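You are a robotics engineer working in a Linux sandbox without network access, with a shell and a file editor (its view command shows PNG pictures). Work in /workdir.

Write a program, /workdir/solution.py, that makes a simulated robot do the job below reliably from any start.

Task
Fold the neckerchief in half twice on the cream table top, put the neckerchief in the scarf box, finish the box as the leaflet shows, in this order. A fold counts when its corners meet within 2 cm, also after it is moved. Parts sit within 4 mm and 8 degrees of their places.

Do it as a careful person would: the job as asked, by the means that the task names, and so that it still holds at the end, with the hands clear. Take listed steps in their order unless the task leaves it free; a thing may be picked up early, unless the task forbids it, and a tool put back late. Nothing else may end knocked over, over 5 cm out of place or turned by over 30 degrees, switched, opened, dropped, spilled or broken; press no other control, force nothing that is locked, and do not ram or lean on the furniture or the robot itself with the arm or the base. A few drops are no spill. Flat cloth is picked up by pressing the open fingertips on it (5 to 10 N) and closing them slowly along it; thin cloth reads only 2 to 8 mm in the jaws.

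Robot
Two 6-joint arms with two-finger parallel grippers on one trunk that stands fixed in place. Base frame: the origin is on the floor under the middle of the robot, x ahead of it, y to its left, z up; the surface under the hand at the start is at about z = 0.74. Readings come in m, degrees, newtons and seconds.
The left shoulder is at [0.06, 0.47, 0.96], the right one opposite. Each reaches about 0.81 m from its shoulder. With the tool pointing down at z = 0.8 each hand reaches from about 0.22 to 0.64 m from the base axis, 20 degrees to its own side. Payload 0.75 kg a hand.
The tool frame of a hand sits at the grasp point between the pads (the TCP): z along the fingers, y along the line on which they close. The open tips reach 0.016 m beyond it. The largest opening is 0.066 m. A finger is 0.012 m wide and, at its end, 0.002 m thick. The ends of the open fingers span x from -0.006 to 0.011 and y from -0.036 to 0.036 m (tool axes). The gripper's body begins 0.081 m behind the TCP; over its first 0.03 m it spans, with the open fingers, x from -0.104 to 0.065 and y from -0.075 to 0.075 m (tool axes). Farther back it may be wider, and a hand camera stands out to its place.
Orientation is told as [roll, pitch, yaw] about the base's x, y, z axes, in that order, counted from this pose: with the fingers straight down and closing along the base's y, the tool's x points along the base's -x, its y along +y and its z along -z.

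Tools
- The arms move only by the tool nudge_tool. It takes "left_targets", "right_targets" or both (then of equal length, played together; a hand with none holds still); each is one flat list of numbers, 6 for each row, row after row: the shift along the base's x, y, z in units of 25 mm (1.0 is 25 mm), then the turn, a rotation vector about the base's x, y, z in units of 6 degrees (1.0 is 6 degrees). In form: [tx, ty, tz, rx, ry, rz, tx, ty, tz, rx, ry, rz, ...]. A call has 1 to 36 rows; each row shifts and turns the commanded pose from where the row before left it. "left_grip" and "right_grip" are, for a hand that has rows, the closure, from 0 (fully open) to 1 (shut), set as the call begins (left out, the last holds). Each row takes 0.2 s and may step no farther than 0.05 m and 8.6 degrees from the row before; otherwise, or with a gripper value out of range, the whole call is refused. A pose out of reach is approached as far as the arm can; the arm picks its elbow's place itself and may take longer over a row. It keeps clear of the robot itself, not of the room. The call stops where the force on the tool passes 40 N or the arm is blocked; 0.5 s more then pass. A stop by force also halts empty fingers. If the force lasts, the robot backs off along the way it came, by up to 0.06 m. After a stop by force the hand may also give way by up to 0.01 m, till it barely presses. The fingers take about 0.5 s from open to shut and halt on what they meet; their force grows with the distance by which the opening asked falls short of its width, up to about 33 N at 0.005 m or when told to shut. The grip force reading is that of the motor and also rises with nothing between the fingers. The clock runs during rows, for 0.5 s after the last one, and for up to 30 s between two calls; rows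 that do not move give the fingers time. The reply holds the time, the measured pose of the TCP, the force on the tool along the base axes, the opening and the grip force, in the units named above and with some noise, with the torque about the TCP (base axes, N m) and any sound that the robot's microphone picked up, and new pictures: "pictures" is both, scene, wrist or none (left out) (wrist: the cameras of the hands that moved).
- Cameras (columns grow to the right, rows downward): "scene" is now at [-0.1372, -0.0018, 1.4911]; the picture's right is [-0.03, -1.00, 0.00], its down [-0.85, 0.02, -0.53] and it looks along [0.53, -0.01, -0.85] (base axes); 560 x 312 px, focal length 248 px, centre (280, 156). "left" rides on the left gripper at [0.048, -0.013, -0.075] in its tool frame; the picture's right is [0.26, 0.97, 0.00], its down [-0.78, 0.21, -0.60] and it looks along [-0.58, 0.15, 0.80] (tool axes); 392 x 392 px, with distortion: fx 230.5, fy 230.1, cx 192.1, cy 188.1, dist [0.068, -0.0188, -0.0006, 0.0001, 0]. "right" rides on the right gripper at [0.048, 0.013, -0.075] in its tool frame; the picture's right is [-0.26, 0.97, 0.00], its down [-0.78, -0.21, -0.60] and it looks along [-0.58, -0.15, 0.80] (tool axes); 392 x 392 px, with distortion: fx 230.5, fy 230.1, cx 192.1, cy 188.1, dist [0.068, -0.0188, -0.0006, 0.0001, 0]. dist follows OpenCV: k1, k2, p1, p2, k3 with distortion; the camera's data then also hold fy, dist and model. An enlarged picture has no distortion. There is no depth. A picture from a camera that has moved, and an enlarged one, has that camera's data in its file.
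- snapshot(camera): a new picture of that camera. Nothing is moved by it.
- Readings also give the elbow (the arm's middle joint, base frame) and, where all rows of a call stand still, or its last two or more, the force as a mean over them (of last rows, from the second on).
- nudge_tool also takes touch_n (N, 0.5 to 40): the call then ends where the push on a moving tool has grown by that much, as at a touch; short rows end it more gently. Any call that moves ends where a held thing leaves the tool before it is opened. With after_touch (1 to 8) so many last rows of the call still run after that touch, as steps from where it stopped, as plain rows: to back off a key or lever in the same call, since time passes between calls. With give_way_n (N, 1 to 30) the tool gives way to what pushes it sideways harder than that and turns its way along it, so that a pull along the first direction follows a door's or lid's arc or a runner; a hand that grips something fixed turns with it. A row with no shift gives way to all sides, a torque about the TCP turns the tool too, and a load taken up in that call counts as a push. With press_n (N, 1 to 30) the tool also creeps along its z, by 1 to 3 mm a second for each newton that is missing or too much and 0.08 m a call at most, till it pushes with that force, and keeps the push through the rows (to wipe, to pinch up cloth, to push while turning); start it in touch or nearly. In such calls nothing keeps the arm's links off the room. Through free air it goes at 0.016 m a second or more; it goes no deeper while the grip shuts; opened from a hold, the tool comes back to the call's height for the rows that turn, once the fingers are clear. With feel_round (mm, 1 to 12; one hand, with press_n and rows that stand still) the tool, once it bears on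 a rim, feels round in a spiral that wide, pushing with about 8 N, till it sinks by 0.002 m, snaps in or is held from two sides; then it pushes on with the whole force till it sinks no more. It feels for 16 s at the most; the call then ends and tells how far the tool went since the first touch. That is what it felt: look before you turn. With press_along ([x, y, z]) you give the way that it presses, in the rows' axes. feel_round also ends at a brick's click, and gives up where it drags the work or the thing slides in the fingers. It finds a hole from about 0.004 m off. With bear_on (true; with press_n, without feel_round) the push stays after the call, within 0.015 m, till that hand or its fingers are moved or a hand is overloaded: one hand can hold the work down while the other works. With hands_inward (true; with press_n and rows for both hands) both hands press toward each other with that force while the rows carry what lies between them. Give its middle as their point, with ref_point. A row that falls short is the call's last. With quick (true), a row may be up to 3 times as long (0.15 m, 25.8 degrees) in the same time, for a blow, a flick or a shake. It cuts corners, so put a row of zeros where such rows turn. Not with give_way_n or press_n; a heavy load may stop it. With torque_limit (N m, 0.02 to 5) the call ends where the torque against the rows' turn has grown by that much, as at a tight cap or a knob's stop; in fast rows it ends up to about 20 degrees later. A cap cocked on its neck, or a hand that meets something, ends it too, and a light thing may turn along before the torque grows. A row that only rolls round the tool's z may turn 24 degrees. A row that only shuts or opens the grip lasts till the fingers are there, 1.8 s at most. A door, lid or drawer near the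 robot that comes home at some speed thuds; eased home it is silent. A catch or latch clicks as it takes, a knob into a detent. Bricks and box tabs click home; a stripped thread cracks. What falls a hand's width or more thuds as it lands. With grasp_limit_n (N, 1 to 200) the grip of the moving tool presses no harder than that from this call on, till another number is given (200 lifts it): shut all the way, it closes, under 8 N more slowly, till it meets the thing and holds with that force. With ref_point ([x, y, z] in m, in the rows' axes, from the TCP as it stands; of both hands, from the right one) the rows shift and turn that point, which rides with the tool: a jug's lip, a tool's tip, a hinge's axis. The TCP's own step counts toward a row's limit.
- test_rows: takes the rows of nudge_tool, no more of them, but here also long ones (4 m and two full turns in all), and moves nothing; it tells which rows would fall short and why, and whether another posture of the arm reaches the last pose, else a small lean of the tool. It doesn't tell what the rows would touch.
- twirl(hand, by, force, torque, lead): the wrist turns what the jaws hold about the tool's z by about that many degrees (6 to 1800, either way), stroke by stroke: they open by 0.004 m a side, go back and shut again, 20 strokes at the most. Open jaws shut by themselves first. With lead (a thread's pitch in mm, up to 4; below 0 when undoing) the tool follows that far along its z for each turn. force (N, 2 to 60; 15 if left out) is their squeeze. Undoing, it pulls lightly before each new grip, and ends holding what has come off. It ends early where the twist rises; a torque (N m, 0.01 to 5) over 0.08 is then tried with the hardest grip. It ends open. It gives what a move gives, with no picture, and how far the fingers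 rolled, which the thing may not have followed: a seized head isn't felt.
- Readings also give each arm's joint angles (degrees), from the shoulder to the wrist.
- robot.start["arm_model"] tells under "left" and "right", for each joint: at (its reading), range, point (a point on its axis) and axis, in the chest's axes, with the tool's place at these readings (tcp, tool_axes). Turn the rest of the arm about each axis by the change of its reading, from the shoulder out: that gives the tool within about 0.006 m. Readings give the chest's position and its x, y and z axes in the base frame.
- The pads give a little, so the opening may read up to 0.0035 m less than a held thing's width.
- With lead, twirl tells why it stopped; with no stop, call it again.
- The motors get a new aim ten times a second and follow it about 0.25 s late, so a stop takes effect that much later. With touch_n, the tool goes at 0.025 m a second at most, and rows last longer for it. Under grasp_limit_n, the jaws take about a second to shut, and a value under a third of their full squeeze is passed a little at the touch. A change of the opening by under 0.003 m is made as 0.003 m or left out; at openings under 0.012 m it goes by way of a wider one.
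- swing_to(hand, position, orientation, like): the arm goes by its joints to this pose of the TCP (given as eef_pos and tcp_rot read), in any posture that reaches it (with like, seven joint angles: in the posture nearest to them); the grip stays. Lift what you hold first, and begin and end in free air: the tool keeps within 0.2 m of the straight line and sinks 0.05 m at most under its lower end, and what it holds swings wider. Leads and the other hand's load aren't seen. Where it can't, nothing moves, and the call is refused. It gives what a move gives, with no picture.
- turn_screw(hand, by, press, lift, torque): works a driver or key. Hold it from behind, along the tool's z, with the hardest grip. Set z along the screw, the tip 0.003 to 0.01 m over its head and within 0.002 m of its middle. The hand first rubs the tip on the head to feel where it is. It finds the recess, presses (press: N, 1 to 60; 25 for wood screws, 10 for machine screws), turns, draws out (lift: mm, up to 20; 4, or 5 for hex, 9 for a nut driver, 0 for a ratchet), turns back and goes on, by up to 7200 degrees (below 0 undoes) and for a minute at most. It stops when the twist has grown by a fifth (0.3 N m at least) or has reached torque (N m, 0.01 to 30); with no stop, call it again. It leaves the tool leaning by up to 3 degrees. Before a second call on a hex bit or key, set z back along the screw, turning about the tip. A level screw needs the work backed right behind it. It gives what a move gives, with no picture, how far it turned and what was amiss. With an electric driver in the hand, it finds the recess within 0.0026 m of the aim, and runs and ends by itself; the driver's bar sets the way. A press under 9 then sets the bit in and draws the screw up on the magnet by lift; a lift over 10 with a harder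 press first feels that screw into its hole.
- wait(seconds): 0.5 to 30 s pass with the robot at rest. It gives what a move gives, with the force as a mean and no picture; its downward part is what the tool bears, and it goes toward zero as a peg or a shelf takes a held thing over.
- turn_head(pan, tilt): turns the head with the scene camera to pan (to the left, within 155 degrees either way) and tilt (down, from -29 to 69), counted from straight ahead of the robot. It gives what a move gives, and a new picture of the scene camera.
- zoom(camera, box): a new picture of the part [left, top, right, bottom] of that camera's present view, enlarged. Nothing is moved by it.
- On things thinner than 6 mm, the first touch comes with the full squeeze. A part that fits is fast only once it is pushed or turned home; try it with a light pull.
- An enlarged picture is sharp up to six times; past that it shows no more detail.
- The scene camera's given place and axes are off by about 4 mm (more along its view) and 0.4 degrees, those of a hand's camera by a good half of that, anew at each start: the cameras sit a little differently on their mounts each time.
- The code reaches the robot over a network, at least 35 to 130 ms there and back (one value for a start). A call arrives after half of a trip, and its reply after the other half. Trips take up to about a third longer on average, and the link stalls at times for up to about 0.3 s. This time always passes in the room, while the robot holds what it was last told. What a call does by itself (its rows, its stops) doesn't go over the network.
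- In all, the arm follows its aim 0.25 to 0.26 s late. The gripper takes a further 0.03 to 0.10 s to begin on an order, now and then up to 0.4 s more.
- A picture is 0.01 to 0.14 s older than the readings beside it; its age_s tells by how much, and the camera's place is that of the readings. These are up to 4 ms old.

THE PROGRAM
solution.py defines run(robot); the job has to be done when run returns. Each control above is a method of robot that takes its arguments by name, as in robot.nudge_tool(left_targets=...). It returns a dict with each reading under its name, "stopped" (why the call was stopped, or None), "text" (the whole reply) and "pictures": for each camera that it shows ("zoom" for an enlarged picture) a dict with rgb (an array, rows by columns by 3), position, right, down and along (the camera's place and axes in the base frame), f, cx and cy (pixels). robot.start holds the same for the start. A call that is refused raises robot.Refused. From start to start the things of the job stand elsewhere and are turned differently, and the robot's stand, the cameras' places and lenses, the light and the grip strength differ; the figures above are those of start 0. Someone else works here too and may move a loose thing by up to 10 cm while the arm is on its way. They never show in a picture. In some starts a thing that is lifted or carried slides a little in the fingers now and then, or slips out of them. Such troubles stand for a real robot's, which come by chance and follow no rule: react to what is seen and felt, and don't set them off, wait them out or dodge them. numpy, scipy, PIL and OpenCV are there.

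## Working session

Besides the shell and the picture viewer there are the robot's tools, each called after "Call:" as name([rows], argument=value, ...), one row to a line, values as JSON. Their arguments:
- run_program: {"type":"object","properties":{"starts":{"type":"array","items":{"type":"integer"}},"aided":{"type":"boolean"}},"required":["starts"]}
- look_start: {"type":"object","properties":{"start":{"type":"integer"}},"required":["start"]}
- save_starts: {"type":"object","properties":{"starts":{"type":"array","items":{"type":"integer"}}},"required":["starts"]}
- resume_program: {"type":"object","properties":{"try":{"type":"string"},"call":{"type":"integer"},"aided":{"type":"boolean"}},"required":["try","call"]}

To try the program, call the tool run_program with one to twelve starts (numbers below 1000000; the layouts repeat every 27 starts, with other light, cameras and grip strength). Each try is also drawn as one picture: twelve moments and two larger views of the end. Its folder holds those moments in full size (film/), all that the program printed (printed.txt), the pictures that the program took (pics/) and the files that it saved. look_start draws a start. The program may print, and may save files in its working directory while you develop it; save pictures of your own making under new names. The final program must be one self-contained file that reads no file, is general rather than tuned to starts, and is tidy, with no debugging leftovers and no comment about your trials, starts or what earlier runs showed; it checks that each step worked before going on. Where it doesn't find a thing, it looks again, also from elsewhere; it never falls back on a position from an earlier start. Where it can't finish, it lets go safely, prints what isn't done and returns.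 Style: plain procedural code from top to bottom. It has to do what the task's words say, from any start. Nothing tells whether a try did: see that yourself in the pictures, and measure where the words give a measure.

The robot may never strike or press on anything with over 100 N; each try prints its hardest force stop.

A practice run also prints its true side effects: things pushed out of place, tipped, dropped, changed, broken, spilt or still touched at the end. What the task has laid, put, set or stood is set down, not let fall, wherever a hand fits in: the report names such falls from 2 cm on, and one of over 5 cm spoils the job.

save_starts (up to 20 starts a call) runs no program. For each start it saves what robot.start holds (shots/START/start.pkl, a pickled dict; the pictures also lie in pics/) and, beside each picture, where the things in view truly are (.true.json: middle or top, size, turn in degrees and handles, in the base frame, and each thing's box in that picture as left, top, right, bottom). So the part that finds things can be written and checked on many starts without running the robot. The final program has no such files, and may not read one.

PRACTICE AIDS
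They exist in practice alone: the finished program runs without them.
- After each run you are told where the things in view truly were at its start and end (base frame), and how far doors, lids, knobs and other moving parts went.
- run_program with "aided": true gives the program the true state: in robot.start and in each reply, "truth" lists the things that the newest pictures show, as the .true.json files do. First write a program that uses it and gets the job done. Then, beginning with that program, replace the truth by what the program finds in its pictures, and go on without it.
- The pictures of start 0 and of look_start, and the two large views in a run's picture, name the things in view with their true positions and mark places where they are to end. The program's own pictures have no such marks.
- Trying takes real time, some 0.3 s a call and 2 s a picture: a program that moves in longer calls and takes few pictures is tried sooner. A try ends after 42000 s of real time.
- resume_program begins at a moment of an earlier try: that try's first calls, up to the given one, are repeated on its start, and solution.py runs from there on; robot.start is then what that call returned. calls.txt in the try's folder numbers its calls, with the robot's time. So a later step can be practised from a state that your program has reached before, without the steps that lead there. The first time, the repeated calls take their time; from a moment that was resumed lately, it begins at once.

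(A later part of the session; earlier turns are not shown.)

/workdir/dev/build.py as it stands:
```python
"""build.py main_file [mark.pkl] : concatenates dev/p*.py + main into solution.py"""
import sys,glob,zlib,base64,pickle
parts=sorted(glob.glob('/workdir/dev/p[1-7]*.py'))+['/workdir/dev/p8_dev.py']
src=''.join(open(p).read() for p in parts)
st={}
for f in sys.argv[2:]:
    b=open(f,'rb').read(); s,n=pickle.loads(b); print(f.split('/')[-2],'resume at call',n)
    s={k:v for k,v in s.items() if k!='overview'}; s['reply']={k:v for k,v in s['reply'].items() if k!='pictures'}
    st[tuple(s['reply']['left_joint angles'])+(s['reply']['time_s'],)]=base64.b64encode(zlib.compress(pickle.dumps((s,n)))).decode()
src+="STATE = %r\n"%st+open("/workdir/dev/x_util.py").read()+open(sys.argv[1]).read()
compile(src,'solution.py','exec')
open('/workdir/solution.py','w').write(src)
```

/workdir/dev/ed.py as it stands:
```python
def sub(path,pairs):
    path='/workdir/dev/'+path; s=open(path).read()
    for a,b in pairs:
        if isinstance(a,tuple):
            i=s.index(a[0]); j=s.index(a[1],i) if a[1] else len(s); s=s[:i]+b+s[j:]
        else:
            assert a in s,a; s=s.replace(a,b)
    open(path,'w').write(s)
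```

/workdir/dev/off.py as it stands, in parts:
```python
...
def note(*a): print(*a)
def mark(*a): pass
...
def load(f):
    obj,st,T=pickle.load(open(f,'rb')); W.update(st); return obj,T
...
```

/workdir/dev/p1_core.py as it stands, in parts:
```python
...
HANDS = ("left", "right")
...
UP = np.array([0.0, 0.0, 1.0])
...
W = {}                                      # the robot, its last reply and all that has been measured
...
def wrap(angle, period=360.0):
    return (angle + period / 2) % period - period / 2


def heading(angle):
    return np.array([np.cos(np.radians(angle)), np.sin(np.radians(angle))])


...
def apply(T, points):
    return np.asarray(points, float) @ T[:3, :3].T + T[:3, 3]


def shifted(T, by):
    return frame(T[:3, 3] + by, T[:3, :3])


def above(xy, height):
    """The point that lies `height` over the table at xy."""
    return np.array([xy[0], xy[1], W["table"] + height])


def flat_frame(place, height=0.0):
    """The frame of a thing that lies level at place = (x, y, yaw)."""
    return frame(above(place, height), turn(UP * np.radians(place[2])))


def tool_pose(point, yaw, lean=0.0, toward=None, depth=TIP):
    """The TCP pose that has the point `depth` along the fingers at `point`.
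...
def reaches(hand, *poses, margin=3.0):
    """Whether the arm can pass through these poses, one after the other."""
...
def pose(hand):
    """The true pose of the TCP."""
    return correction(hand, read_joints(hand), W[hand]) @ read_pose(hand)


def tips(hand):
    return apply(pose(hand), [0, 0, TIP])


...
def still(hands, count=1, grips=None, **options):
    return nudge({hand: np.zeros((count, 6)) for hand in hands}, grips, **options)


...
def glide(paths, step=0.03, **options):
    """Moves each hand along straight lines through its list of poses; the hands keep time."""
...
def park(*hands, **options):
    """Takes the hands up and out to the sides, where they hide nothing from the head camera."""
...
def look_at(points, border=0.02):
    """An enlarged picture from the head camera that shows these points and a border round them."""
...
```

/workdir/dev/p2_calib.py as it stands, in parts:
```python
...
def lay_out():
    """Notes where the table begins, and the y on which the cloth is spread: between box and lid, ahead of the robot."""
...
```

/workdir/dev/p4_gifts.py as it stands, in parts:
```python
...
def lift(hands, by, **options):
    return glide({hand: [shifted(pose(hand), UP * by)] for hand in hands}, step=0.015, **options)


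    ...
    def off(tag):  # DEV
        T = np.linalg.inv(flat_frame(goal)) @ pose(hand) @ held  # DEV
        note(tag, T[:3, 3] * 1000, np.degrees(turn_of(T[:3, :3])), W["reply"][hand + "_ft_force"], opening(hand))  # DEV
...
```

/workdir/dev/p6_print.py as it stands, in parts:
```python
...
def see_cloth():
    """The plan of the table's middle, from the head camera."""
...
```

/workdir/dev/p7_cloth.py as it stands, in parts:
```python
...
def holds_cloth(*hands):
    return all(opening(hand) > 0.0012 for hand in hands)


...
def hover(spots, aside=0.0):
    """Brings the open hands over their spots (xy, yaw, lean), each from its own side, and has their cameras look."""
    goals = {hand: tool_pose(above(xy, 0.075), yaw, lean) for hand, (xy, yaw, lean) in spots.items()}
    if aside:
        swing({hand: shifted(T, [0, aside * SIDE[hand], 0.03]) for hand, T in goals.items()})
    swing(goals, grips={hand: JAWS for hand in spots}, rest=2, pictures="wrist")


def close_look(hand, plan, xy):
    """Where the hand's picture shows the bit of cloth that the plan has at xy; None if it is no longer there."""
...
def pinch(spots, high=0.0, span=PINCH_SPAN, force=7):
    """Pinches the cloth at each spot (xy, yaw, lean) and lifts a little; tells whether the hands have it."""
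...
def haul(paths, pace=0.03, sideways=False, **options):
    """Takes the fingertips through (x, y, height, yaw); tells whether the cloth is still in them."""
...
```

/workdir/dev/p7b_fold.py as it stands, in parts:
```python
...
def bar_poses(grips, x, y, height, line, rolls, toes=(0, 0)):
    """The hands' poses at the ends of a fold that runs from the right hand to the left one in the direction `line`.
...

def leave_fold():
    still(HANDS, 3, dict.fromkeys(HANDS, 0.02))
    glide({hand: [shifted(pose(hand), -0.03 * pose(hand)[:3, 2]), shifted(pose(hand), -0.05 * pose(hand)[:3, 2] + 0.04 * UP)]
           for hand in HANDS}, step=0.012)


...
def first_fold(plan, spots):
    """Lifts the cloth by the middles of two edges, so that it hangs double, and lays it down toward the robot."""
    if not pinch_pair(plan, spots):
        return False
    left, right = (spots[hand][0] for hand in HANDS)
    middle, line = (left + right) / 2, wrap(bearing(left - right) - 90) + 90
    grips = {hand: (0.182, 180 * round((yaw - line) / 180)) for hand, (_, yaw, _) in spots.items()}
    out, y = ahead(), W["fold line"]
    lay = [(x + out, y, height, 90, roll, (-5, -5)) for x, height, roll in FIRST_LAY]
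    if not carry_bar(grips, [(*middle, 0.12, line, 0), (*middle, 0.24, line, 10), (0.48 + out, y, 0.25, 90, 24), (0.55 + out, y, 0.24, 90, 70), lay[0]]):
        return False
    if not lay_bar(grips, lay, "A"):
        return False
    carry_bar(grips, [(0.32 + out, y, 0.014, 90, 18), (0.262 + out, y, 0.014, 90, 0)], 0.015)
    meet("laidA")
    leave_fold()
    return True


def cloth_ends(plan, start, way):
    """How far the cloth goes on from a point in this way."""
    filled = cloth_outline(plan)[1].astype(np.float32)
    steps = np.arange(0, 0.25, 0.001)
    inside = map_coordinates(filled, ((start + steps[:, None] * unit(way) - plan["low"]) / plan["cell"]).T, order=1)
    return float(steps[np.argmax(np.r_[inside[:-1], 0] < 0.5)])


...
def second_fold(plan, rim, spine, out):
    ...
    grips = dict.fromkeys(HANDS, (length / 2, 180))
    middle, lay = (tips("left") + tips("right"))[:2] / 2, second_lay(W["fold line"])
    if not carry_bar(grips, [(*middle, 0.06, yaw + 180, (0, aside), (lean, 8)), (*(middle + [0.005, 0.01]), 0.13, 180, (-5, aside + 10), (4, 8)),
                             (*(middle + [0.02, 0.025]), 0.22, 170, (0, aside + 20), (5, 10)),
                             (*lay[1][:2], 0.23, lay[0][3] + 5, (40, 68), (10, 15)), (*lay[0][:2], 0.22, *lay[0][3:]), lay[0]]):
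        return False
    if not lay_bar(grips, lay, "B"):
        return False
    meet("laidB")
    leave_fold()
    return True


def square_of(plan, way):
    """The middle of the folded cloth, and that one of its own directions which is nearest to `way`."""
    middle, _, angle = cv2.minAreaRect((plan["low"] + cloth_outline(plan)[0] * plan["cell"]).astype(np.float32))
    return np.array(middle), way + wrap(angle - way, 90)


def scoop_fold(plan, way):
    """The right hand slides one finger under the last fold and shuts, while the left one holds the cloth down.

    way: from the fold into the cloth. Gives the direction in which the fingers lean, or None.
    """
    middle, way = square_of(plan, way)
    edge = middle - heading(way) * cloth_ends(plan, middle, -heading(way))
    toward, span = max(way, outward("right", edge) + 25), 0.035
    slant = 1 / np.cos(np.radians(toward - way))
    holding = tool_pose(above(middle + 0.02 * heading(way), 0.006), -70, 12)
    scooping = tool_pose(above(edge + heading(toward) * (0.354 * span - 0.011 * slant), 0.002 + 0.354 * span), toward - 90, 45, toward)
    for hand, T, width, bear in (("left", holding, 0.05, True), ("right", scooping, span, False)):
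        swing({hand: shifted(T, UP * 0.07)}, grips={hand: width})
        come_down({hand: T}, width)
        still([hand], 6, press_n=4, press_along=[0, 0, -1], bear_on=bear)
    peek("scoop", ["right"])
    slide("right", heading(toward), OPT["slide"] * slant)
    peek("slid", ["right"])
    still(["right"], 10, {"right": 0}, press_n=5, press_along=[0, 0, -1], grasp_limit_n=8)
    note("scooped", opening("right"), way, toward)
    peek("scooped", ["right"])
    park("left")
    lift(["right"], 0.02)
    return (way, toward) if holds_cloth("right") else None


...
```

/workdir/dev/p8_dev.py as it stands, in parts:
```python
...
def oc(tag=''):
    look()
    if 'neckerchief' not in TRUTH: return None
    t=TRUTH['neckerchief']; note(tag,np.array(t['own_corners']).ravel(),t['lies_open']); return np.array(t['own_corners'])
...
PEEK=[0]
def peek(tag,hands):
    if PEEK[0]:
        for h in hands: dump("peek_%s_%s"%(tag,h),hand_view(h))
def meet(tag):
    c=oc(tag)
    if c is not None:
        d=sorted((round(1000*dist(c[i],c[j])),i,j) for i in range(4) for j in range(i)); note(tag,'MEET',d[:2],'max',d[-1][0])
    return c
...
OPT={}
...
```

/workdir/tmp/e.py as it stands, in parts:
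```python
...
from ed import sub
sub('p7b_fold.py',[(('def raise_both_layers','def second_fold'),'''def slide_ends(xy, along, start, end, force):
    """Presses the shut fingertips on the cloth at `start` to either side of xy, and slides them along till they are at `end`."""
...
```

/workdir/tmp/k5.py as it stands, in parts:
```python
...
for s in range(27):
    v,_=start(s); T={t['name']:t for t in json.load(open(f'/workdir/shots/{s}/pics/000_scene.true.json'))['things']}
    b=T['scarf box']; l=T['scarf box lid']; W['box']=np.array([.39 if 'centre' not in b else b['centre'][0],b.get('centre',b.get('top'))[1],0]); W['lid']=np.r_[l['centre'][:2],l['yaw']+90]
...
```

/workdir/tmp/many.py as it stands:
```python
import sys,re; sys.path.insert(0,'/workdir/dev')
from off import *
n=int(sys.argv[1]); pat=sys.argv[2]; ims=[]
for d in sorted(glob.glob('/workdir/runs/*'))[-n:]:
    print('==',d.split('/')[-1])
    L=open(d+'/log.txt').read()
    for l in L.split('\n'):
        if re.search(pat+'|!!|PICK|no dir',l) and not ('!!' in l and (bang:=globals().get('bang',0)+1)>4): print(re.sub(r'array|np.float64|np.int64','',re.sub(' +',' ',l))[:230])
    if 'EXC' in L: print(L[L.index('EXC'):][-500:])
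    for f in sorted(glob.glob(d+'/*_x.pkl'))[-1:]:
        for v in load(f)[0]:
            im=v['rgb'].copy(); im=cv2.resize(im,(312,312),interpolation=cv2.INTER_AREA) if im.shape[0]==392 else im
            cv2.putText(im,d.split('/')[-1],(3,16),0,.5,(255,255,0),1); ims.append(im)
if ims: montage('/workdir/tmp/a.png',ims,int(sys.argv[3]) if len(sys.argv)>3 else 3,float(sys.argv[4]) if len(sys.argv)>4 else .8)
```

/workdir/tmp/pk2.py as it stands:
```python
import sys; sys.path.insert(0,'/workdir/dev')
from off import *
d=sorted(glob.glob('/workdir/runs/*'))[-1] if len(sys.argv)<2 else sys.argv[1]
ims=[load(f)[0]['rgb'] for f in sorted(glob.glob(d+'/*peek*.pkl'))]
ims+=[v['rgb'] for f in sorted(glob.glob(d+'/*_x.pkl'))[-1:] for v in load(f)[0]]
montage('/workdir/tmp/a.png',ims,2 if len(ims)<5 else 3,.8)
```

View /workdir/tmp/a.png

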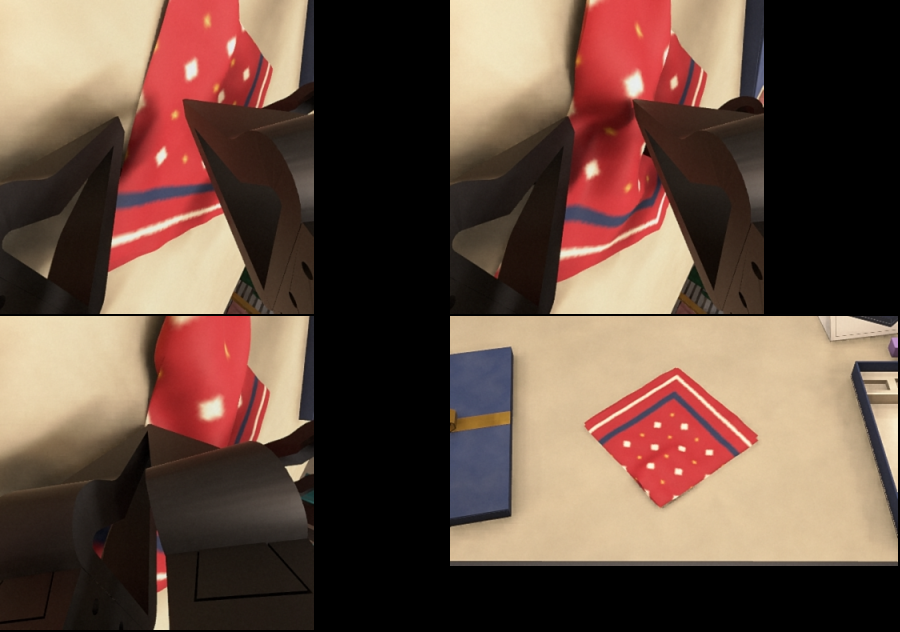

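```bash
cd /workdir; cp dev/p7b_fold.py tmp/p7b_scoop.py; python3 - <<'E'
import sys; sys.path.insert(0,'dev')
from ed import sub
sub('p7b_fold.py',[(('def scoop_fold',None),'''def take_square(plan, way):
    """The right hand pinches the middle of the last fold, which holds all layers; way: from that fold into the cloth."""
    middle, way = square_of(plan, way)
    xy = middle - heading(way) * (cloth_ends(plan, middle, -heading(way)) - 0.011)
    lean = next((lean for lean in (0, 6, 12) if reaches("right", tool_pose(above(xy + 0.015 * heading(way), 0.0), way, lean))), 18)
    hover({"right": (xy, way, lean)})
    seen = close_look("right", plan, xy)
    return seen is not None and pinch({"right": (seen, way, lean)}, 0.004, OPT["span"])


def draw_into_box():
    """Draws the cloth by its fold over the box's wall, in line with the box, and leaves it in the compartment."""
    middle, along = apply(flat_frame(W["box"]), [-0.03, 0, 0])[:2], 90 + wrap(W["box"][2], 90)
    start, yaw = tips("right")[:2], W["right"]["yaw"]
    first = (start - middle) @ heading(along)
    path = [(*(middle + heading(along) * rest + (1 - share) * (start - middle - first * heading(along))), height, yaw + share * (along - yaw))
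            for rest, height, share in (((first + 0.17) / 2, 0.05, 0.6), (0.15, 0.07, 1), (-0.02, 0.065, 1), (-0.07, 0.045, 1), (-0.088, 0.022, 1))]
    held = haul({"right": path}, 0.015, rest=1)
    meet("in")
    peek("in", ["right"])
    still(["right"], 3, {"right": 0.045})
    lift(["right"], 0.08)
    return held
''')])
E
cat > dev/m_y.py <<'E'
OPT.update(span=.045)
def uv(tag,way):
    c=oc()
    if c is not None: c=c[:,:2]-c[:,:2].mean(0); note('UV',tag,(c@heading(way)*1000).round(),(c@heading(way-90)*1000).round())
@guarded
def run(V):
    lay_out(); park(*HANDS); plan=see_cloth(); PEEK[0]=1
    if 'MOCK' in globals(): globals().update(close_look=lambda h,p,xy:xy,square_of=lambda p,w:(np.array([.46,.02]),40),cloth_ends=lambda *a:.095)
    ok=take_square(plan,40); meet('taken'); V.append(see_cloth()['view'])
    if ok: note('ok',draw_into_box()); park('right'); meet('boxed'); uv('boxed',90); V.append(look_at([above((.36,-.436),0)],.16)); mark('boxed')
E
python3 dev/build.py dev/m_y.py runs/092_start19/mark_fold2.pkl && python3 dev/mock.py runs/092_start19/mark_fold2.pkl
```

```text
092_start19 resume at call 231
ok
```

Call:
resume_program(try="092_start19", call=231, aided=true)

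```text
start 19: the program ran to its end; ended at 451 s after 30 calls; force stops 0; side effects: none; picture: runs/093_start19/film.png
truly, at the start (base frame, m): neckerchief middle [0.389, -0.093, 0.758], its own corners [[0.377, -0.002, 0.741], [0.346, -0.112, 0.741], [0.334, -0.251, 0.741], [0.467, -0.023, 0.741]], 25% lying open; cream table top top [0.56, -0.05, 0.74], turned -90.0 degrees; scarf box top [0.359, -0.435, 0.744], turned -90.0 degrees; scarf box lid middle [0.416, 0.382, 0.766], turned -80.0 degrees; scent bottle middle [0.715, 0.47, 0.756], turned -85.0 degrees; cedar block middle [0.382, 0.162, 0.755], turned -165.0 degrees; ring case middle [0.647, 0.144, 0.755], turned 137.0 degrees; guest soap middle [0.582, -0.187, 0.754], turned -100.0 degrees; lip balm middle [0.594, -0.357, 0.754], turned -74.0 degrees; scarf box middle [0.39, -0.435, 0.76], turned -90.0 degrees
truly, at the end (base frame, m): neckerchief middle [0.368, -0.429, 0.75], its own corners [[0.459, -0.327, 0.747], [0.462, -0.362, 0.75], [0.461, -0.345, 0.745], [0.461, -0.328, 0.745]], 24% lying open; cream table top top [0.56, -0.05, 0.74], turned -90.0 degrees; scarf box top [0.359, -0.435, 0.744], turned -90.0 degrees; scarf box lid middle [0.416, 0.382, 0.766], turned -80.0 degrees; scent bottle middle [0.715, 0.47, 0.756], turned -85.0 degrees; cedar block middle [0.305, 0.549, 0.755], turned -90.0 degrees; ring case middle [0.622, 0.473, 0.755], turned -180.0 degrees; guest soap middle [0.601, -0.411, 0.754], turned -90.0 degrees; lip balm middle [0.596, -0.464, 0.754], turned -91.0 degrees; scarf box middle [0.39, -0.435, 0.76], turned -90.0 degrees
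```

```bash
cd /workdir; python3 tmp/many.py 1 'UV|MEET|EXC|!!|ok|pinched|lifted|stuck|close|MARK' 2 1;  python3 tmp/pk2.py
```

```text
== 093_start19
416 #235 close look right [-1.084 -0.093] 0.01
431 #246 stuck [0.0108]
432 #247 stuck [0.0108]
434 #248 pinched [('right', 0.0098)]
436 #250 lifted [0.002]
436 #251 taken MEET [(5, 3, 0), (8, 2, 1)] max 15
444 #254 in MEET [(3, 3, 0), (17, 3, 2)] max 35
447 #257 ok True
450 #259 boxed MEET [(3, 3, 0), (17, 3, 2)] max 35
450 #260 UV boxed [ 14. -21. -4. 13.] [-2. 1. 0. 0.]
450 #261 MARK boxed 261
```

View /workdir/tmp/a.png

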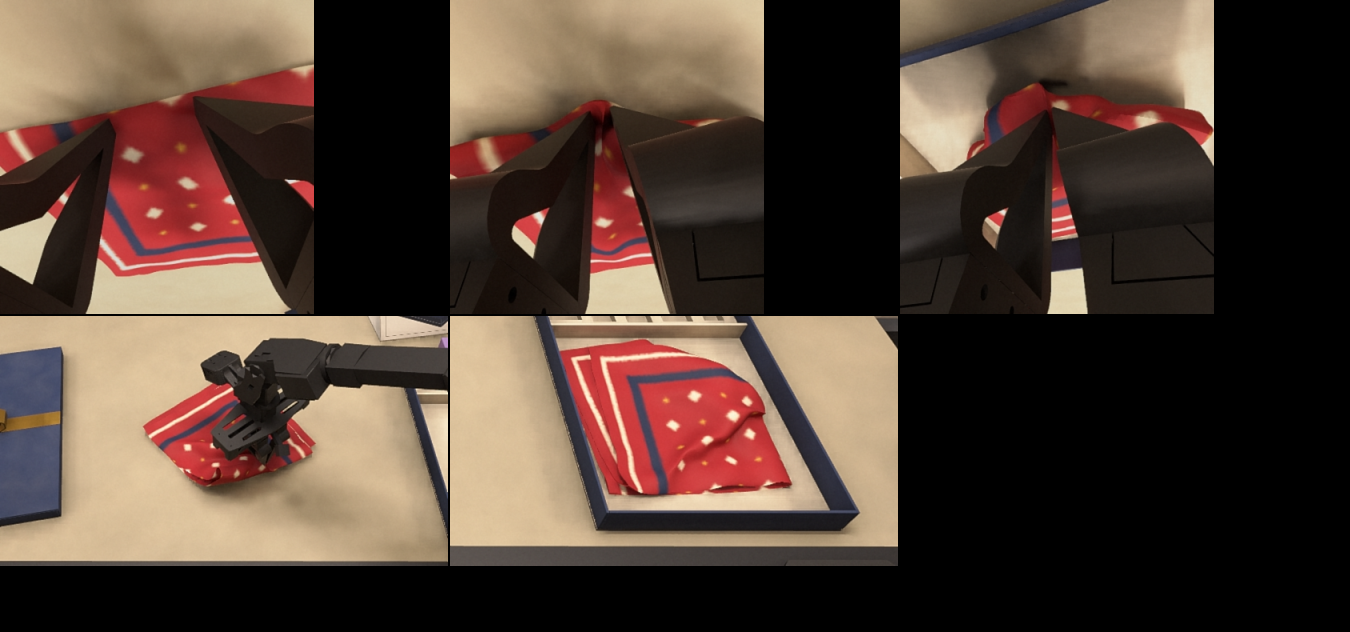

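```bash
cd /workdir
python3 - <<'E'
import json
for s in (0,12,20,21,24):
    for t in json.load(open(f'/workdir/shots/{s}/pics/000_scene.true.json'))['things']:
        if 'table' in t['name']: print(s,t)
import sys; sys.path.insert(0,'dev')
from ed import sub
sub('p7b_fold.py',[(('def square_of',None),'''def draw_into_box(line):
    """The right hand, which still holds a corner of the square, draws it over the box's wall and round into the compartment.

    The square trails straight behind its corner; the last stretch, across the box, turns it in line with the walls.
    """
    box = flat_frame(W["box"])
    path = []
    for *xy, height, turned, roll in OPT["draw"]:
        xy, turned = apply(box, [*xy, 0])[:2], W["box"][2] + turned
        path.append(bar_poses({"left": (0, 0), "right": (0, 180)}, *xy, height, turned, roll, (0, 10))["right"])
    for T in path:
        glide({"right": [T]}, step=0.015)
        meet("drawn")
        SHOTS.append(look_at([above(tips("right")[:2] + [0.04, 0.1], 0)], 0.18))
    held = holds_cloth("right")
    still(["right"], 3, {"right": 0.02})
    lift(["right"], 0.08)
    return held
'''),('''def leave_fold():
    still(HANDS, 3, dict.fromkeys(HANDS, 0.02))
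    glide({hand: [shifted(pose(hand), -0.03 * pose(hand)[:3, 2]), shifted(pose(hand), -0.05 * pose(hand)[:3, 2] + 0.04 * UP)]
           for hand in HANDS}, step=0.012)''','''def leave_fold(*hands):
    still(hands, 3, dict.fromkeys(hands, 0.02))
    glide({hand: [shifted(pose(hand), -0.03 * pose(hand)[:3, 2]), shifted(pose(hand), -0.05 * pose(hand)[:3, 2] + 0.04 * UP)]
           for hand in hands}, step=0.012)'''),('''    meet("laidA")
    leave_fold()''','''    meet("laidA")
    leave_fold(*HANDS)'''),('''    meet("laidB")
    leave_fold()''','''    meet("laidB")
    mark("laidB")
    leave_fold("left")''')])
open('dev/p8_dev.py','a').write("SHOTS=[]\n")
E
cat > dev/m_y.py <<'E'
OPT.update(draw=[(.075,.2,.06,135,45),(.085,.11,.075,135,45),(.085,.0,.07,135,45),(.02,-.06,.06,115,35),(-.06,-.08,.045,100,15),(-.118,-.088,.022,90,0)])
def uv(tag,way):
    c=oc()
    if c is not None: c=c[:,:2]-c[:,:2].mean(0); note('UV',tag,(c@heading(way)*1000).round(),(c@heading(way-90)*1000).round())
@guarded
def run(V):
    global SHOTS; SHOTS=V
    leave_fold('left'); park('left'); meet('left off')
    note('ok',draw_into_box(130)); park('right'); meet('boxed'); uv('boxed',0); V.append(look_at([above((.36,-.436),0)],.16)); mark('boxed')
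E
python3 dev/build.py dev/m_y.py runs/092_start19/mark_hangB.pkl && python3 dev/mock.py runs/092_start19/mark_hangB.pkl v; sed -n 218,228p runs/092_start19/calls.txt | cut -c1-150
```

```text
12 {'name': 'cream table top', 'top': [0.61, -0.05, 0.74], 'size': [1.39, 0.73], 'yaw': -90.0}
20 {'name': 'cream table top', 'top': [0.56, 0.1, 0.74], 'size': [1.39, 0.73], 'yaw': -90.0}
21 {'name': 'cream table top', 'top': [0.51, -0.05, 0.74], 'size': [1.39, 0.73], 'yaw': -90.0}
24 {'name': 'cream table top', 'top': [0.56, -0.1, 0.74], 'size': [1.39, 0.73], 'yaw': -90.0}
092_start19 resume at call 222
MOCK 224 left rows 8 q [ 63.  34.  87. -83.  84.  32.] step [1. 1. 0. 1. 1. 1.]
MOCK 225 left rows 25 q [-39.  -9. 105.  -2.  84. -40.] step [4. 2. 1. 3. 0. 3.]
MOCK 227 right rows 23 q [ 19.  25. 123.  98.  27. -35.] step [1. 3. 5. 2. 1. 3.]
MOCK 230 right rows 7 q [  4.  22. 125.  81.  35. -31.] step [2. 1. 1. 2. 1. 1.]
MOCK 233 right rows 8 q [-15.  24. 122.  67.  46. -33.] step [2. 0. 1. 2. 1. 0.]
MOCK 236 right rows 6 q [-22.  14. 138.  68.  33. -26.] step [1. 2. 3. 1. 2. 2.]
MOCK 239 right rows 6 q [-21.   6. 145.  34.  26.  22.] step [0. 2. 2. 7. 2. 9.]
MOCK 242 right rows 4 q [-21.   8. 147.  15.  28.  50.] step [0. 1. 1. 6. 1. 8.]
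MOCK 246 right rows 6 q [-21.  -9. 144.   8.  48.  59.] step [0. 3. 1. 2. 3. 2.]
MOCK 247 right rows 1 q [-21. -13. 141.   7.  55.  61.] step [0. 5. 3. 1. 7. 2.]
MOCK 248 right rows 13 q [-38. -10. 105.  -4.  83. -39.] step [1. 0. 3. 1. 2. 8.]
ok
218 382.6 s nudge_tool
219 388.0 s nudge_tool
220 393.7 s nudge_tool
221 396.1 s nudge_tool
222 396.1 s snapshot
223 399.0 s nudge_tool
224 399.1 s snapshot
225 400.5 s nudge_tool
226 402.8 s nudge_tool
227 403.9 s nudge_tool
228 409.3 s nudge_tool
```

Call:
resume_program(try="092_start19", call=224, aided=true)

```text
start 19: the program ran to its end; ended at 431 s after 31 calls; force stops 0; side effects: none; picture: runs/094_start19/film.png
truly, at the start (base frame, m): neckerchief middle [0.389, -0.093, 0.758], its own corners [[0.377, -0.002, 0.741], [0.346, -0.112, 0.741], [0.334, -0.251, 0.741], [0.467, -0.023, 0.741]], 25% lying open; cream table top top [0.56, -0.05, 0.74], turned -90.0 degrees; scarf box top [0.359, -0.435, 0.744], turned -90.0 degrees; scarf box lid middle [0.416, 0.382, 0.766], turned -80.0 degrees; scent bottle middle [0.715, 0.47, 0.756], turned -85.0 degrees; cedar block middle [0.382, 0.162, 0.755], turned -165.0 degrees; ring case middle [0.647, 0.144, 0.755], turned 137.0 degrees; guest soap middle [0.582, -0.187, 0.754], turned -100.0 degrees; lip balm middle [0.594, -0.357, 0.754], turned -74.0 degrees; scarf box middle [0.39, -0.435, 0.76], turned -90.0 degrees
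truly, at the end (base frame, m): neckerchief middle [0.345, -0.423, 0.746], its own corners [[0.441, -0.507, 0.748], [0.441, -0.507, 0.75], [0.44, -0.509, 0.745], [0.439, -0.51, 0.745]], 25% lying open; cream table top top [0.56, -0.05, 0.74], turned -90.0 degrees; scarf box top [0.359, -0.435, 0.744], turned -90.0 degrees; scarf box lid middle [0.416, 0.382, 0.766], turned -80.0 degrees; scent bottle middle [0.715, 0.47, 0.756], turned -85.0 degrees; cedar block middle [0.305, 0.549, 0.755], turned -90.0 degrees; ring case middle [0.622, 0.473, 0.755], turned -180.0 degrees; guest soap middle [0.601, -0.411, 0.754], turned -90.0 degrees; lip balm middle [0.596, -0.464, 0.754], turned -91.0 degrees; scarf box middle [0.39, -0.435, 0.76], turned -90.0 degrees
```

```bash
cd /workdir; python3 tmp/many.py 1 'UV|MEET|EXC|!!|ok|MARK' 3 .75
```

```text
== 094_start19
409 #228 left off MEET [(4, 1, 0), (4, 3, 2)] max 10
412 #230 drawn MEET [(4, 1, 0), (4, 3, 1)] max 9
414 #233 drawn MEET [(4, 3, 2), (5, 1, 0)] max 9
417 #236 drawn MEET [(2, 3, 2), (5, 1, 0)] max 14
419 #239 drawn MEET [(2, 3, 2), (3, 1, 0)] max 4
421 #242 drawn MEET [(1, 3, 2), (2, 1, 0)] max 5
423 #245 drawn MEET [(1, 3, 2), (2, 1, 0)] max 5
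426 #248 ok True
430 #251 boxed MEET [(1, 3, 2), (2, 1, 0)] max 6
430 #252 UV boxed [ 1. 1. -0. -1.] [-1. -1. 1. 2.]
430 #253 MARK boxed 253
```

View /workdir/tmp/a.png

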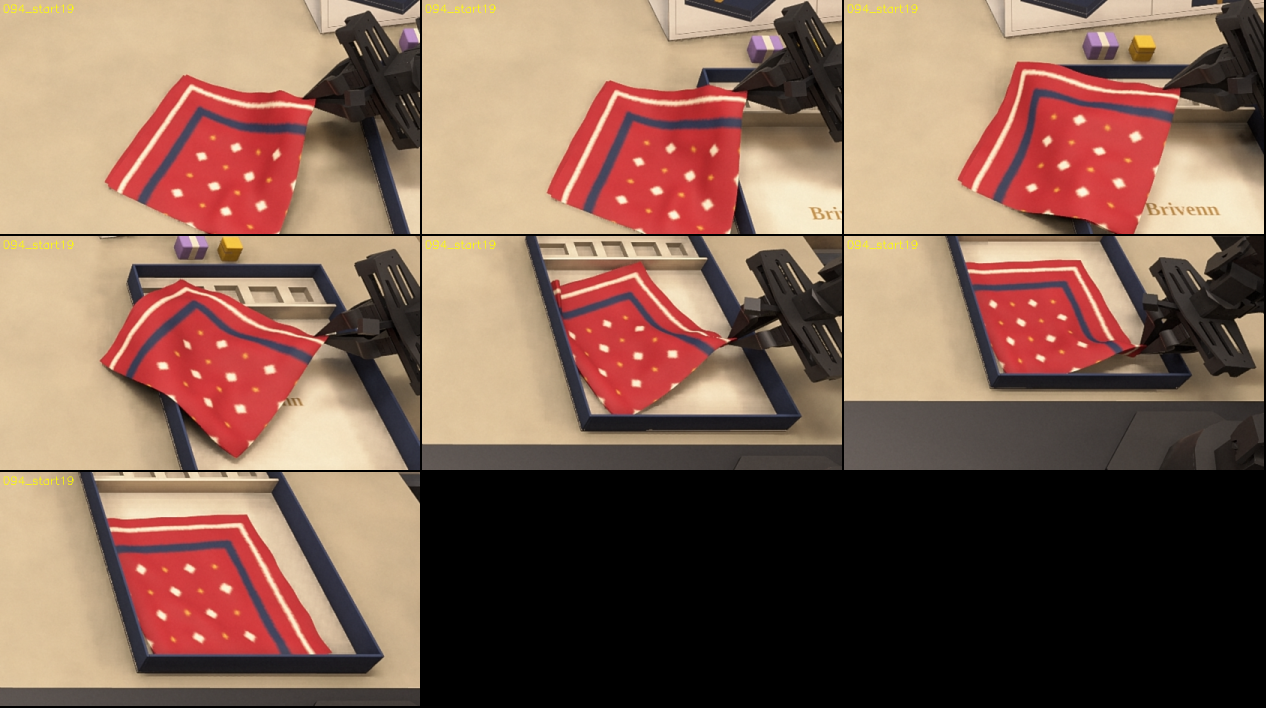

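```bash
cd /workdir
cp dev/p7b_fold.py tmp/p7b_094.py; for r in 045_start0 045_start16 046_start12 046_start23 046_start4 046_start5 046_start9 046_start19; do echo == $r; grep -vE "close look|down|pressed" runs/$r/log.txt | sed 's/array//g; s/np.float64//g; s/np.int64//g; s/  */ /g' | cut -c1-110 | grep -E "tip|lifted|pass|EXC|!!|stuck" | head -14; done; sed -n 120,331p dev/p4_gifts.py
```

```text
== 045_start0
145 #86 lifted [0.002]
145 #87 !! nudge_tool None ['left hand out of reach, approached as far as the arm can: row 21 (row 21: the arm
178 #99 lifted [0.002]
209 #116 lifted [0.0022]
229 #125 pass1 [ 0.351 0.193 0.741 0.599 0.167 0.742 0.595 -0.186 0.742 0.299 -0.179 0.744] 0.79
229 #126 MARK pass1 126
== 045_start16
174 #97 lifted [0.0026]
174 #98 !! nudge_tool None ['left hand out of reach, approached as far as the arm can: row 10 (row 10: the arm
219 #111 lifted [0.0022]
253 #128 lifted [0.0022]
253 #131 !! nudge_tool None ['left hand out of reach, approached as far as the arm can: row 18 (row 18: joint 
272 #137 pass1 [ 0.311 0.142 0.741 0.651 0.111 0.741 0.655 -0.198 0.741 0.306 -0.244 0.744] 0.78
272 #138 MARK pass1 138
== 046_start12
218 #125 lifted [0.0092]
237 #129 tip right 0 (([ 0.422, -0.027]), 10.000000000000007, (0))
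252 #138 lifted [0.0112]
279 #147 tip left 1 (([ 0.372, -0.061]), -30.983548379247196, (12))
292 #153 lifted [0.0022]
297 #156 !! nudge_tool stopped in row 6 (right hand): the held thing left the tool; the commanded pose is now 
310 #162 pass1 [0.285 0.198 0.741 0.296 0.15 0.767 0.325 0.048 0.741 0.285 0.121 0.578] 0.15
310 #163 MARK pass1 163
== 046_start23
100 #61 lifted [0.0017]
119 #65 tip right 0 (([0.373, 0.019]), 80.0, (0))
137 #74 lifted [0.0024]
165 #83 tip left 0 (([ 0.465, -0.045]), -40.0, (24))
180 #92 lifted [0.0022]
186 #95 !! nudge_tool stopped in row 4 (left hand): the held thing left the tool; the commanded pose is now th
204 #101 pass1 [ 0.219 -0.208 0.741 0.173 -0.052 0.71 0.263 -0.176 0.774 0.218 -0.098 0.759] 0.15
204 #102 MARK pass1 102
== 046_start4
181 #103 lifted [0.0022]
200 #107 tip right 1 (([ 0.366, -0.012]), 75.05181234802234, (0))
215 #114 lifted [0.0022]
239 #123 tip left 1 (([0.354, 0.124]), -53.79792728241385, (0))
254 #130 lifted [0.002]
274 #138 pass1 [ 0.3 0.274 0.741 0.599 0.252 0.742 0.676 -0.067 0.771 0.303 -0.122 0.741] 0.81
274 #139 MARK pass1 139
== 046_start5
184 #105 lifted [0.0019]
204 #109 tip right 0 (([0.393, 0.033]), -9.999999999999993, (12))
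219 #118 lifted [0.0022]
249 #127 tip left 0 (([ 0.424, -0.057]), -59.999999999999986, (18))
264 #135 lifted [0.0022]
285 #143 pass1 [ 0.358 0.123 0.752 0.57 0.045 0.743 0.612 -0.263 0.741 0.316 -0.176 0.741] 0.66
285 #144 MARK pass1 144
== 046_start9
202 #107 lifted [0.0035]
220 #111 tip right 1 (([ 0.372, -0.053]), 90.30142621368533, (0))
236 #119 lifted [0.0024]
261 #128 tip left 1 (([0.376, 0.067]), -42.36896596500179, (0))
278 #137 lifted [0.0022]
298 #145 pass1 [ 0.325 0.221 0.748 0.621 0.18 0.742 0.61 -0.19 0.741 0.327 -0.141 0.743] 0.81
298 #146 MARK pass1 146
== 046_start19
178 #105 lifted [0.0034]
198 #109 tip right 0 (([0.445, 0.027]), 90.0, (18))
214 #118 lifted [0.0022]
241 #127 tip left 0 (([0.463, 0.031]), -49.999999999999986, (6))
257 #136 lifted [0.0022]
277 #144 pass1 [ 0.321 0.229 0.741 0.699 0.161 0.741 0.639 -0.201 0.741 0.255 -0.151 0.741] 0.97
277 #145 MARK pass1 145
    glide({hand: [near]}, step=0.015, rest=1, grips={hand: width + 0.02 + 0.0004 * abs(wrap(grip[0], 90))})
    settle({hand: near})
    glide({hand: [T]}, step=0.01, rest=1)
    settle({hand: T}, 0.0015)
    note("at grip", (pose(hand) - T)[:3, 3] * 1000)
    still([hand], 5, {hand: 0}, grasp_limit_n=GIFT_SQUEEZE)
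    note("gripped", opening(hand), W["reply"][hand + "_gripper_force"], (pose(hand) - T)[:3, 3] * 1000)
    askew = abs(wrap(grip[0], 90)) > 20 and width < opening(hand) < np.hypot(*GIFTS[name][0][:2])
    if not holds(hand, width) and not askew:
        still([hand], 3, {hand: min(opening(hand) + 0.02, JAWS)})
        back_off(hand, 0.06)
        return None
    if holds(hand, width):                  # the jaws have turned it square to themselves, and centred it
        place[2] += wrap(grip[0], 90)
    held = np.linalg.inv(pose(hand)) @ flat_frame(place, height)
    held[1, 3] = 0.0
    return held


def low_path(hand, name, held, now, goal):
    """Poses that carry a gift upright from the frame `now` to just over its goal (x, y, yaw), no higher than need be."""
    size, blocks = GIFTS[name][0], blocks_but(name)
    start = np.r_[now[:2, 3], bearing(now[:, 0])]
    roll = [wrap(bearing(np.cross((flat_frame(place) @ np.linalg.inv(held))[:3, 1], UP)) - outward(hand, place))
            for place in (start, goal)]
    spin = roll[1] - roll[0] + outward(hand, goal) - outward(hand, start)
    count = int(max(dist(start[:2], goal[:2]) / 0.02, abs(spin) / 7)) + 2
    places = np.linspace(start, [goal[0], goal[1], start[2] + spin], count)
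    heights = []
    for place in places:
        points = np.vstack([apply(flat_frame(place), block(*size[:2], 0, 0.01)),
                            gripper_points(flat_frame(place) @ np.linalg.inv(held), size[0])])
        height = 0.014
        while height < 0.12 and clearance(points + UP * height, blocks) < 0.014:
            height += 0.005
        heights.append(height)
    heights = [max(height - 0.012 * max(abs(i - k) - 1, 0) for k, height in enumerate(heights)) for i in range(count)]
    return [flat_frame(place, height) @ np.linalg.inv(held) for place, height in zip(places, heights)]


def carry_gift(hand, name, held, goal):
    """Carries the gift to just over its goal; False if it has left the fingers."""
    path = low_path(hand, name, held, pose(hand) @ held, goal)
    for poses in (path[:1], path[1:]):
        glide({hand: poses}, step=0.021, rest=1)
        settle({hand: poses[-1]}, 0.005, 1)
        if opening(hand) < GIFTS[name][0][1] - 0.006:
            return False
    return True


def set_down(hand, held, place, height=0.0):
    """Lowers what the hand holds till it stands, and lets go."""
    goal = flat_frame(place, height) @ np.linalg.inv(held)
    glide({hand: [shifted(goal, UP * 0.006)]}, step=0.008, rest=1)
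    settle({hand: shifted(goal, UP * 0.006)}, 0.003, 2)
    for _ in range(3):
        high = pose(hand)[2, 3] - goal[2, 3]
        if high > 0.001:
            glide({hand: [shifted(pose(hand), -UP * (high + 0.001))]}, step=0.005, rest=1)
    note("set down", ((pose(hand) @ held) - flat_frame(place, height))[:3, 3] * 1000)
    still([hand], 3, {hand: min(opening(hand) + 0.016, JAWS)})
    back_off(hand, 0.06)


def free_spot(hand, name, place, grip, price):
    """The place on bare table, clear of all else, to which the hand can carry the gift at the lowest price(xy)."""
    blocks, y = blocks_but(name), table_middle()
    spots = [(price(xy), xy) for xy in np.mgrid[0.26:0.63:0.02, y - 0.6:y + 0.61:0.02].reshape(2, -1).T
             if 0.24 < dist(xy, shoulder(hand)[:2]) < 0.68]
    spots = [(cost + 60 * max(0.06 - room, 0), xy) for cost, xy in spots if cost < np.inf
             for room in [clearance([above(xy, 0.0)], blocks)] if room > 0.035]
    square = np.r_[place[:2], place[2] + wrap(grip[0], 90)]
    held = np.linalg.inv(grip_pose(place, grip)) @ flat_frame(square)
    choices = []
    for cost, xy in sorted(spots, key=lambda spot: spot[0])[:40]:
        for yaw in range(0, 360, 45):
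            awkward = pose_cost(hand, flat_frame([*xy, yaw]) @ np.linalg.inv(held), GIFTS[name][0][0] + 0.016, blocks, 0.015)
            if awkward is not None:
                choices.append((cost + awkward, (*xy, yaw)))
    for _, goal in sorted(choices)[:60]:
        if reaches(hand, *low_path(hand, name, held, flat_frame(square), goal), margin=1.0):
            return np.array(goal)
    return None


def move_gift(hand, name, place, price, height=0.0):
    """Moves a gift to a free spot of the table."""
    grip = any_grip(hand, name, place, height)[0]
    goal = None if grip is None else free_spot(hand, name, place, grip, price)
    note("move", hand, name, place, grip, goal)
    if goal is None:
        raise Trouble(f"the {name} cannot be reached")
    held = take_gift(hand, name, place, grip, height)
    if held is not None and carry_gift(hand, name, held, goal):
        set_down(hand, held, goal)


def locate_gift(name):
    """The place of a gift that the last survey has found, and the height of what it stands on."""
    xy = W["gifts"].get(name)
    if xy is not None:
        view = look_at([above(xy, 0.015)], 0.04)
        place = gift_in(view, name, xy, 0.02)
        if place is not None:
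            return place, 0.0
    return None, 0.0


def in_cloth_zone(xy, margin=0.0):
    return xy[0] < 0.69 + margin and abs(xy[1] - cloth_middle()) < 0.29 + margin


def clear_the_table():
    """Moves the gifts that stand where the cloth is to be spread to one side."""
    for attempt in range(14):
        survey()
        inside = [name for name, xy in W["gifts"].items() if in_cloth_zone(xy)]
        if not inside:
            return
        name = sorted(inside, key=lambda name: W["gifts"][name][0])[attempt // 7 % len(inside)]
        place, height = locate_gift(name)
        if place is None:
            continue
        hand = min(HANDS, key=lambda hand: any_grip(hand, name, place, height)[1] + 1.5 * (hand == "left"))
        move_gift(hand, name, place, lambda xy: np.inf if in_cloth_zone(xy, 0.03) else
                  3 * dist(xy, place[:2]) + 20 * max(dist(xy, shoulder(hand)[:2]) - 0.53, 0), height)
    raise Trouble("the table could not be cleared for the cloth")


def pocket_place(name):
    return np.r_[apply(flat_frame(W["box"]), [POCKET_ROW, GIFTS[name][3], 0])[:2], W["box"][2] + 90]


def push_home(hand, held, goal, rim, home):
    """Sets what the hand holds over its seat, whose rim and floor are at these heights, and pushes it in."""
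    def height():
        return (pose(hand) @ held)[2, 3] - W["table"]

    def off(tag):  # DEV
        T = np.linalg.inv(flat_frame(goal)) @ pose(hand) @ held  # DEV
        note(tag, T[:3, 3] * 1000, np.degrees(turn_of(T[:3, :3])), W["reply"][hand + "_ft_force"], opening(hand))  # DEV
    for room, within in ((0.011, 0.0015), (0.004, 0.0008)):
        over = flat_frame(goal, rim + room) @ np.linalg.inv(held)
        glide({hand: [over]}, step=0.008, rest=1)
        settle({hand: over}, within, 3)
    off("over")
    still([hand], 8, press_n=8)
    off("pressed")
    if abs(height() - rim) < 0.003:
        still([hand], 5, press_n=8, feel_round=4)
        off("felt")
    for force in (11, 14, 17):
        before = height()
        if home + 0.0015 < before < rim - 0.003:
            still([hand], 8, press_n=force)
            off("more")
        if before - height() < 0.0007 and before < home + 0.004:
            break
    return height() < home + 0.006


def seat_gift(name, place, grip):
    """Takes the gift with upright fingers and pushes it into its pocket; puts it back if it won't go in."""
    hand = "right"
    held = take_gift(hand, name, place, grip)
    goal = np.r_[pocket_place(name)[:2], W["box"][2] + (90 if name == "scent bottle" else 0) - grip[0]]
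    if held is None or not carry_gift(hand, name, held, goal):
        return
    if push_home(hand, held, goal, POCKET_TOP, POCKET_FLOOR):
        still([hand], 3, {hand: opening(hand) + 0.008})
        back_off(hand, 0.06)
    elif carry_gift(hand, name, held, place):
        set_down(hand, held, place)


def is_seated(name):
    """Whether the head camera shows the gift down in its pocket."""
    length, width, high = GIFTS[name][0]
    pocket, sunk = pocket_place(name), POCKET_TOP - 0.002
    view = look_at([above(pocket, 0.025)], 0.04)
    for _, xy, pixels in gift_patches(view, name)[:2]:
        place, miss = fit_gift(view, (length, width, high + POCKET_FLOOR - sunk), xy, pixels, sunk)
        note("seated?", name, place - pocket, miss)
        if dist(place[:2], pocket[:2]) < 0.004 and miss < 1.3:
            return True
    return False


def pack_gift(name):
    size = GIFTS[name][0]
    for attempt in range(12):
        survey()
        box = locate_carton("box")[0]
        if box is None:
            continue
        W["box"] = box
        if is_seated(name):
            return
        place, height = locate_gift(name)
        if place is None:
            continue
        turns = (0, 90, 180, 270) if size[0] == size[1] else (0, 180) if name == "scent bottle" else (90, 270)
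        grip, cost = plan_grip("right", name, place, turns, [0])
        note("pack", name, place, grip, cost)
        if cost < 2.0 and height == 0:
            seat_gift(name, place, grip)
        elif any_grip("right", name, place, height)[1] < 3.0:
            move_gift("right", name, place, lambda xy: 5 * dist(xy, (0.42, W["box"][1] + 0.22)), height)
        else:
            move_gift("left", name, place, lambda xy: 15 * dist(xy, (0.33, -0.02)), height)
    raise Trouble(f"the {name} is not in its pocket")
```

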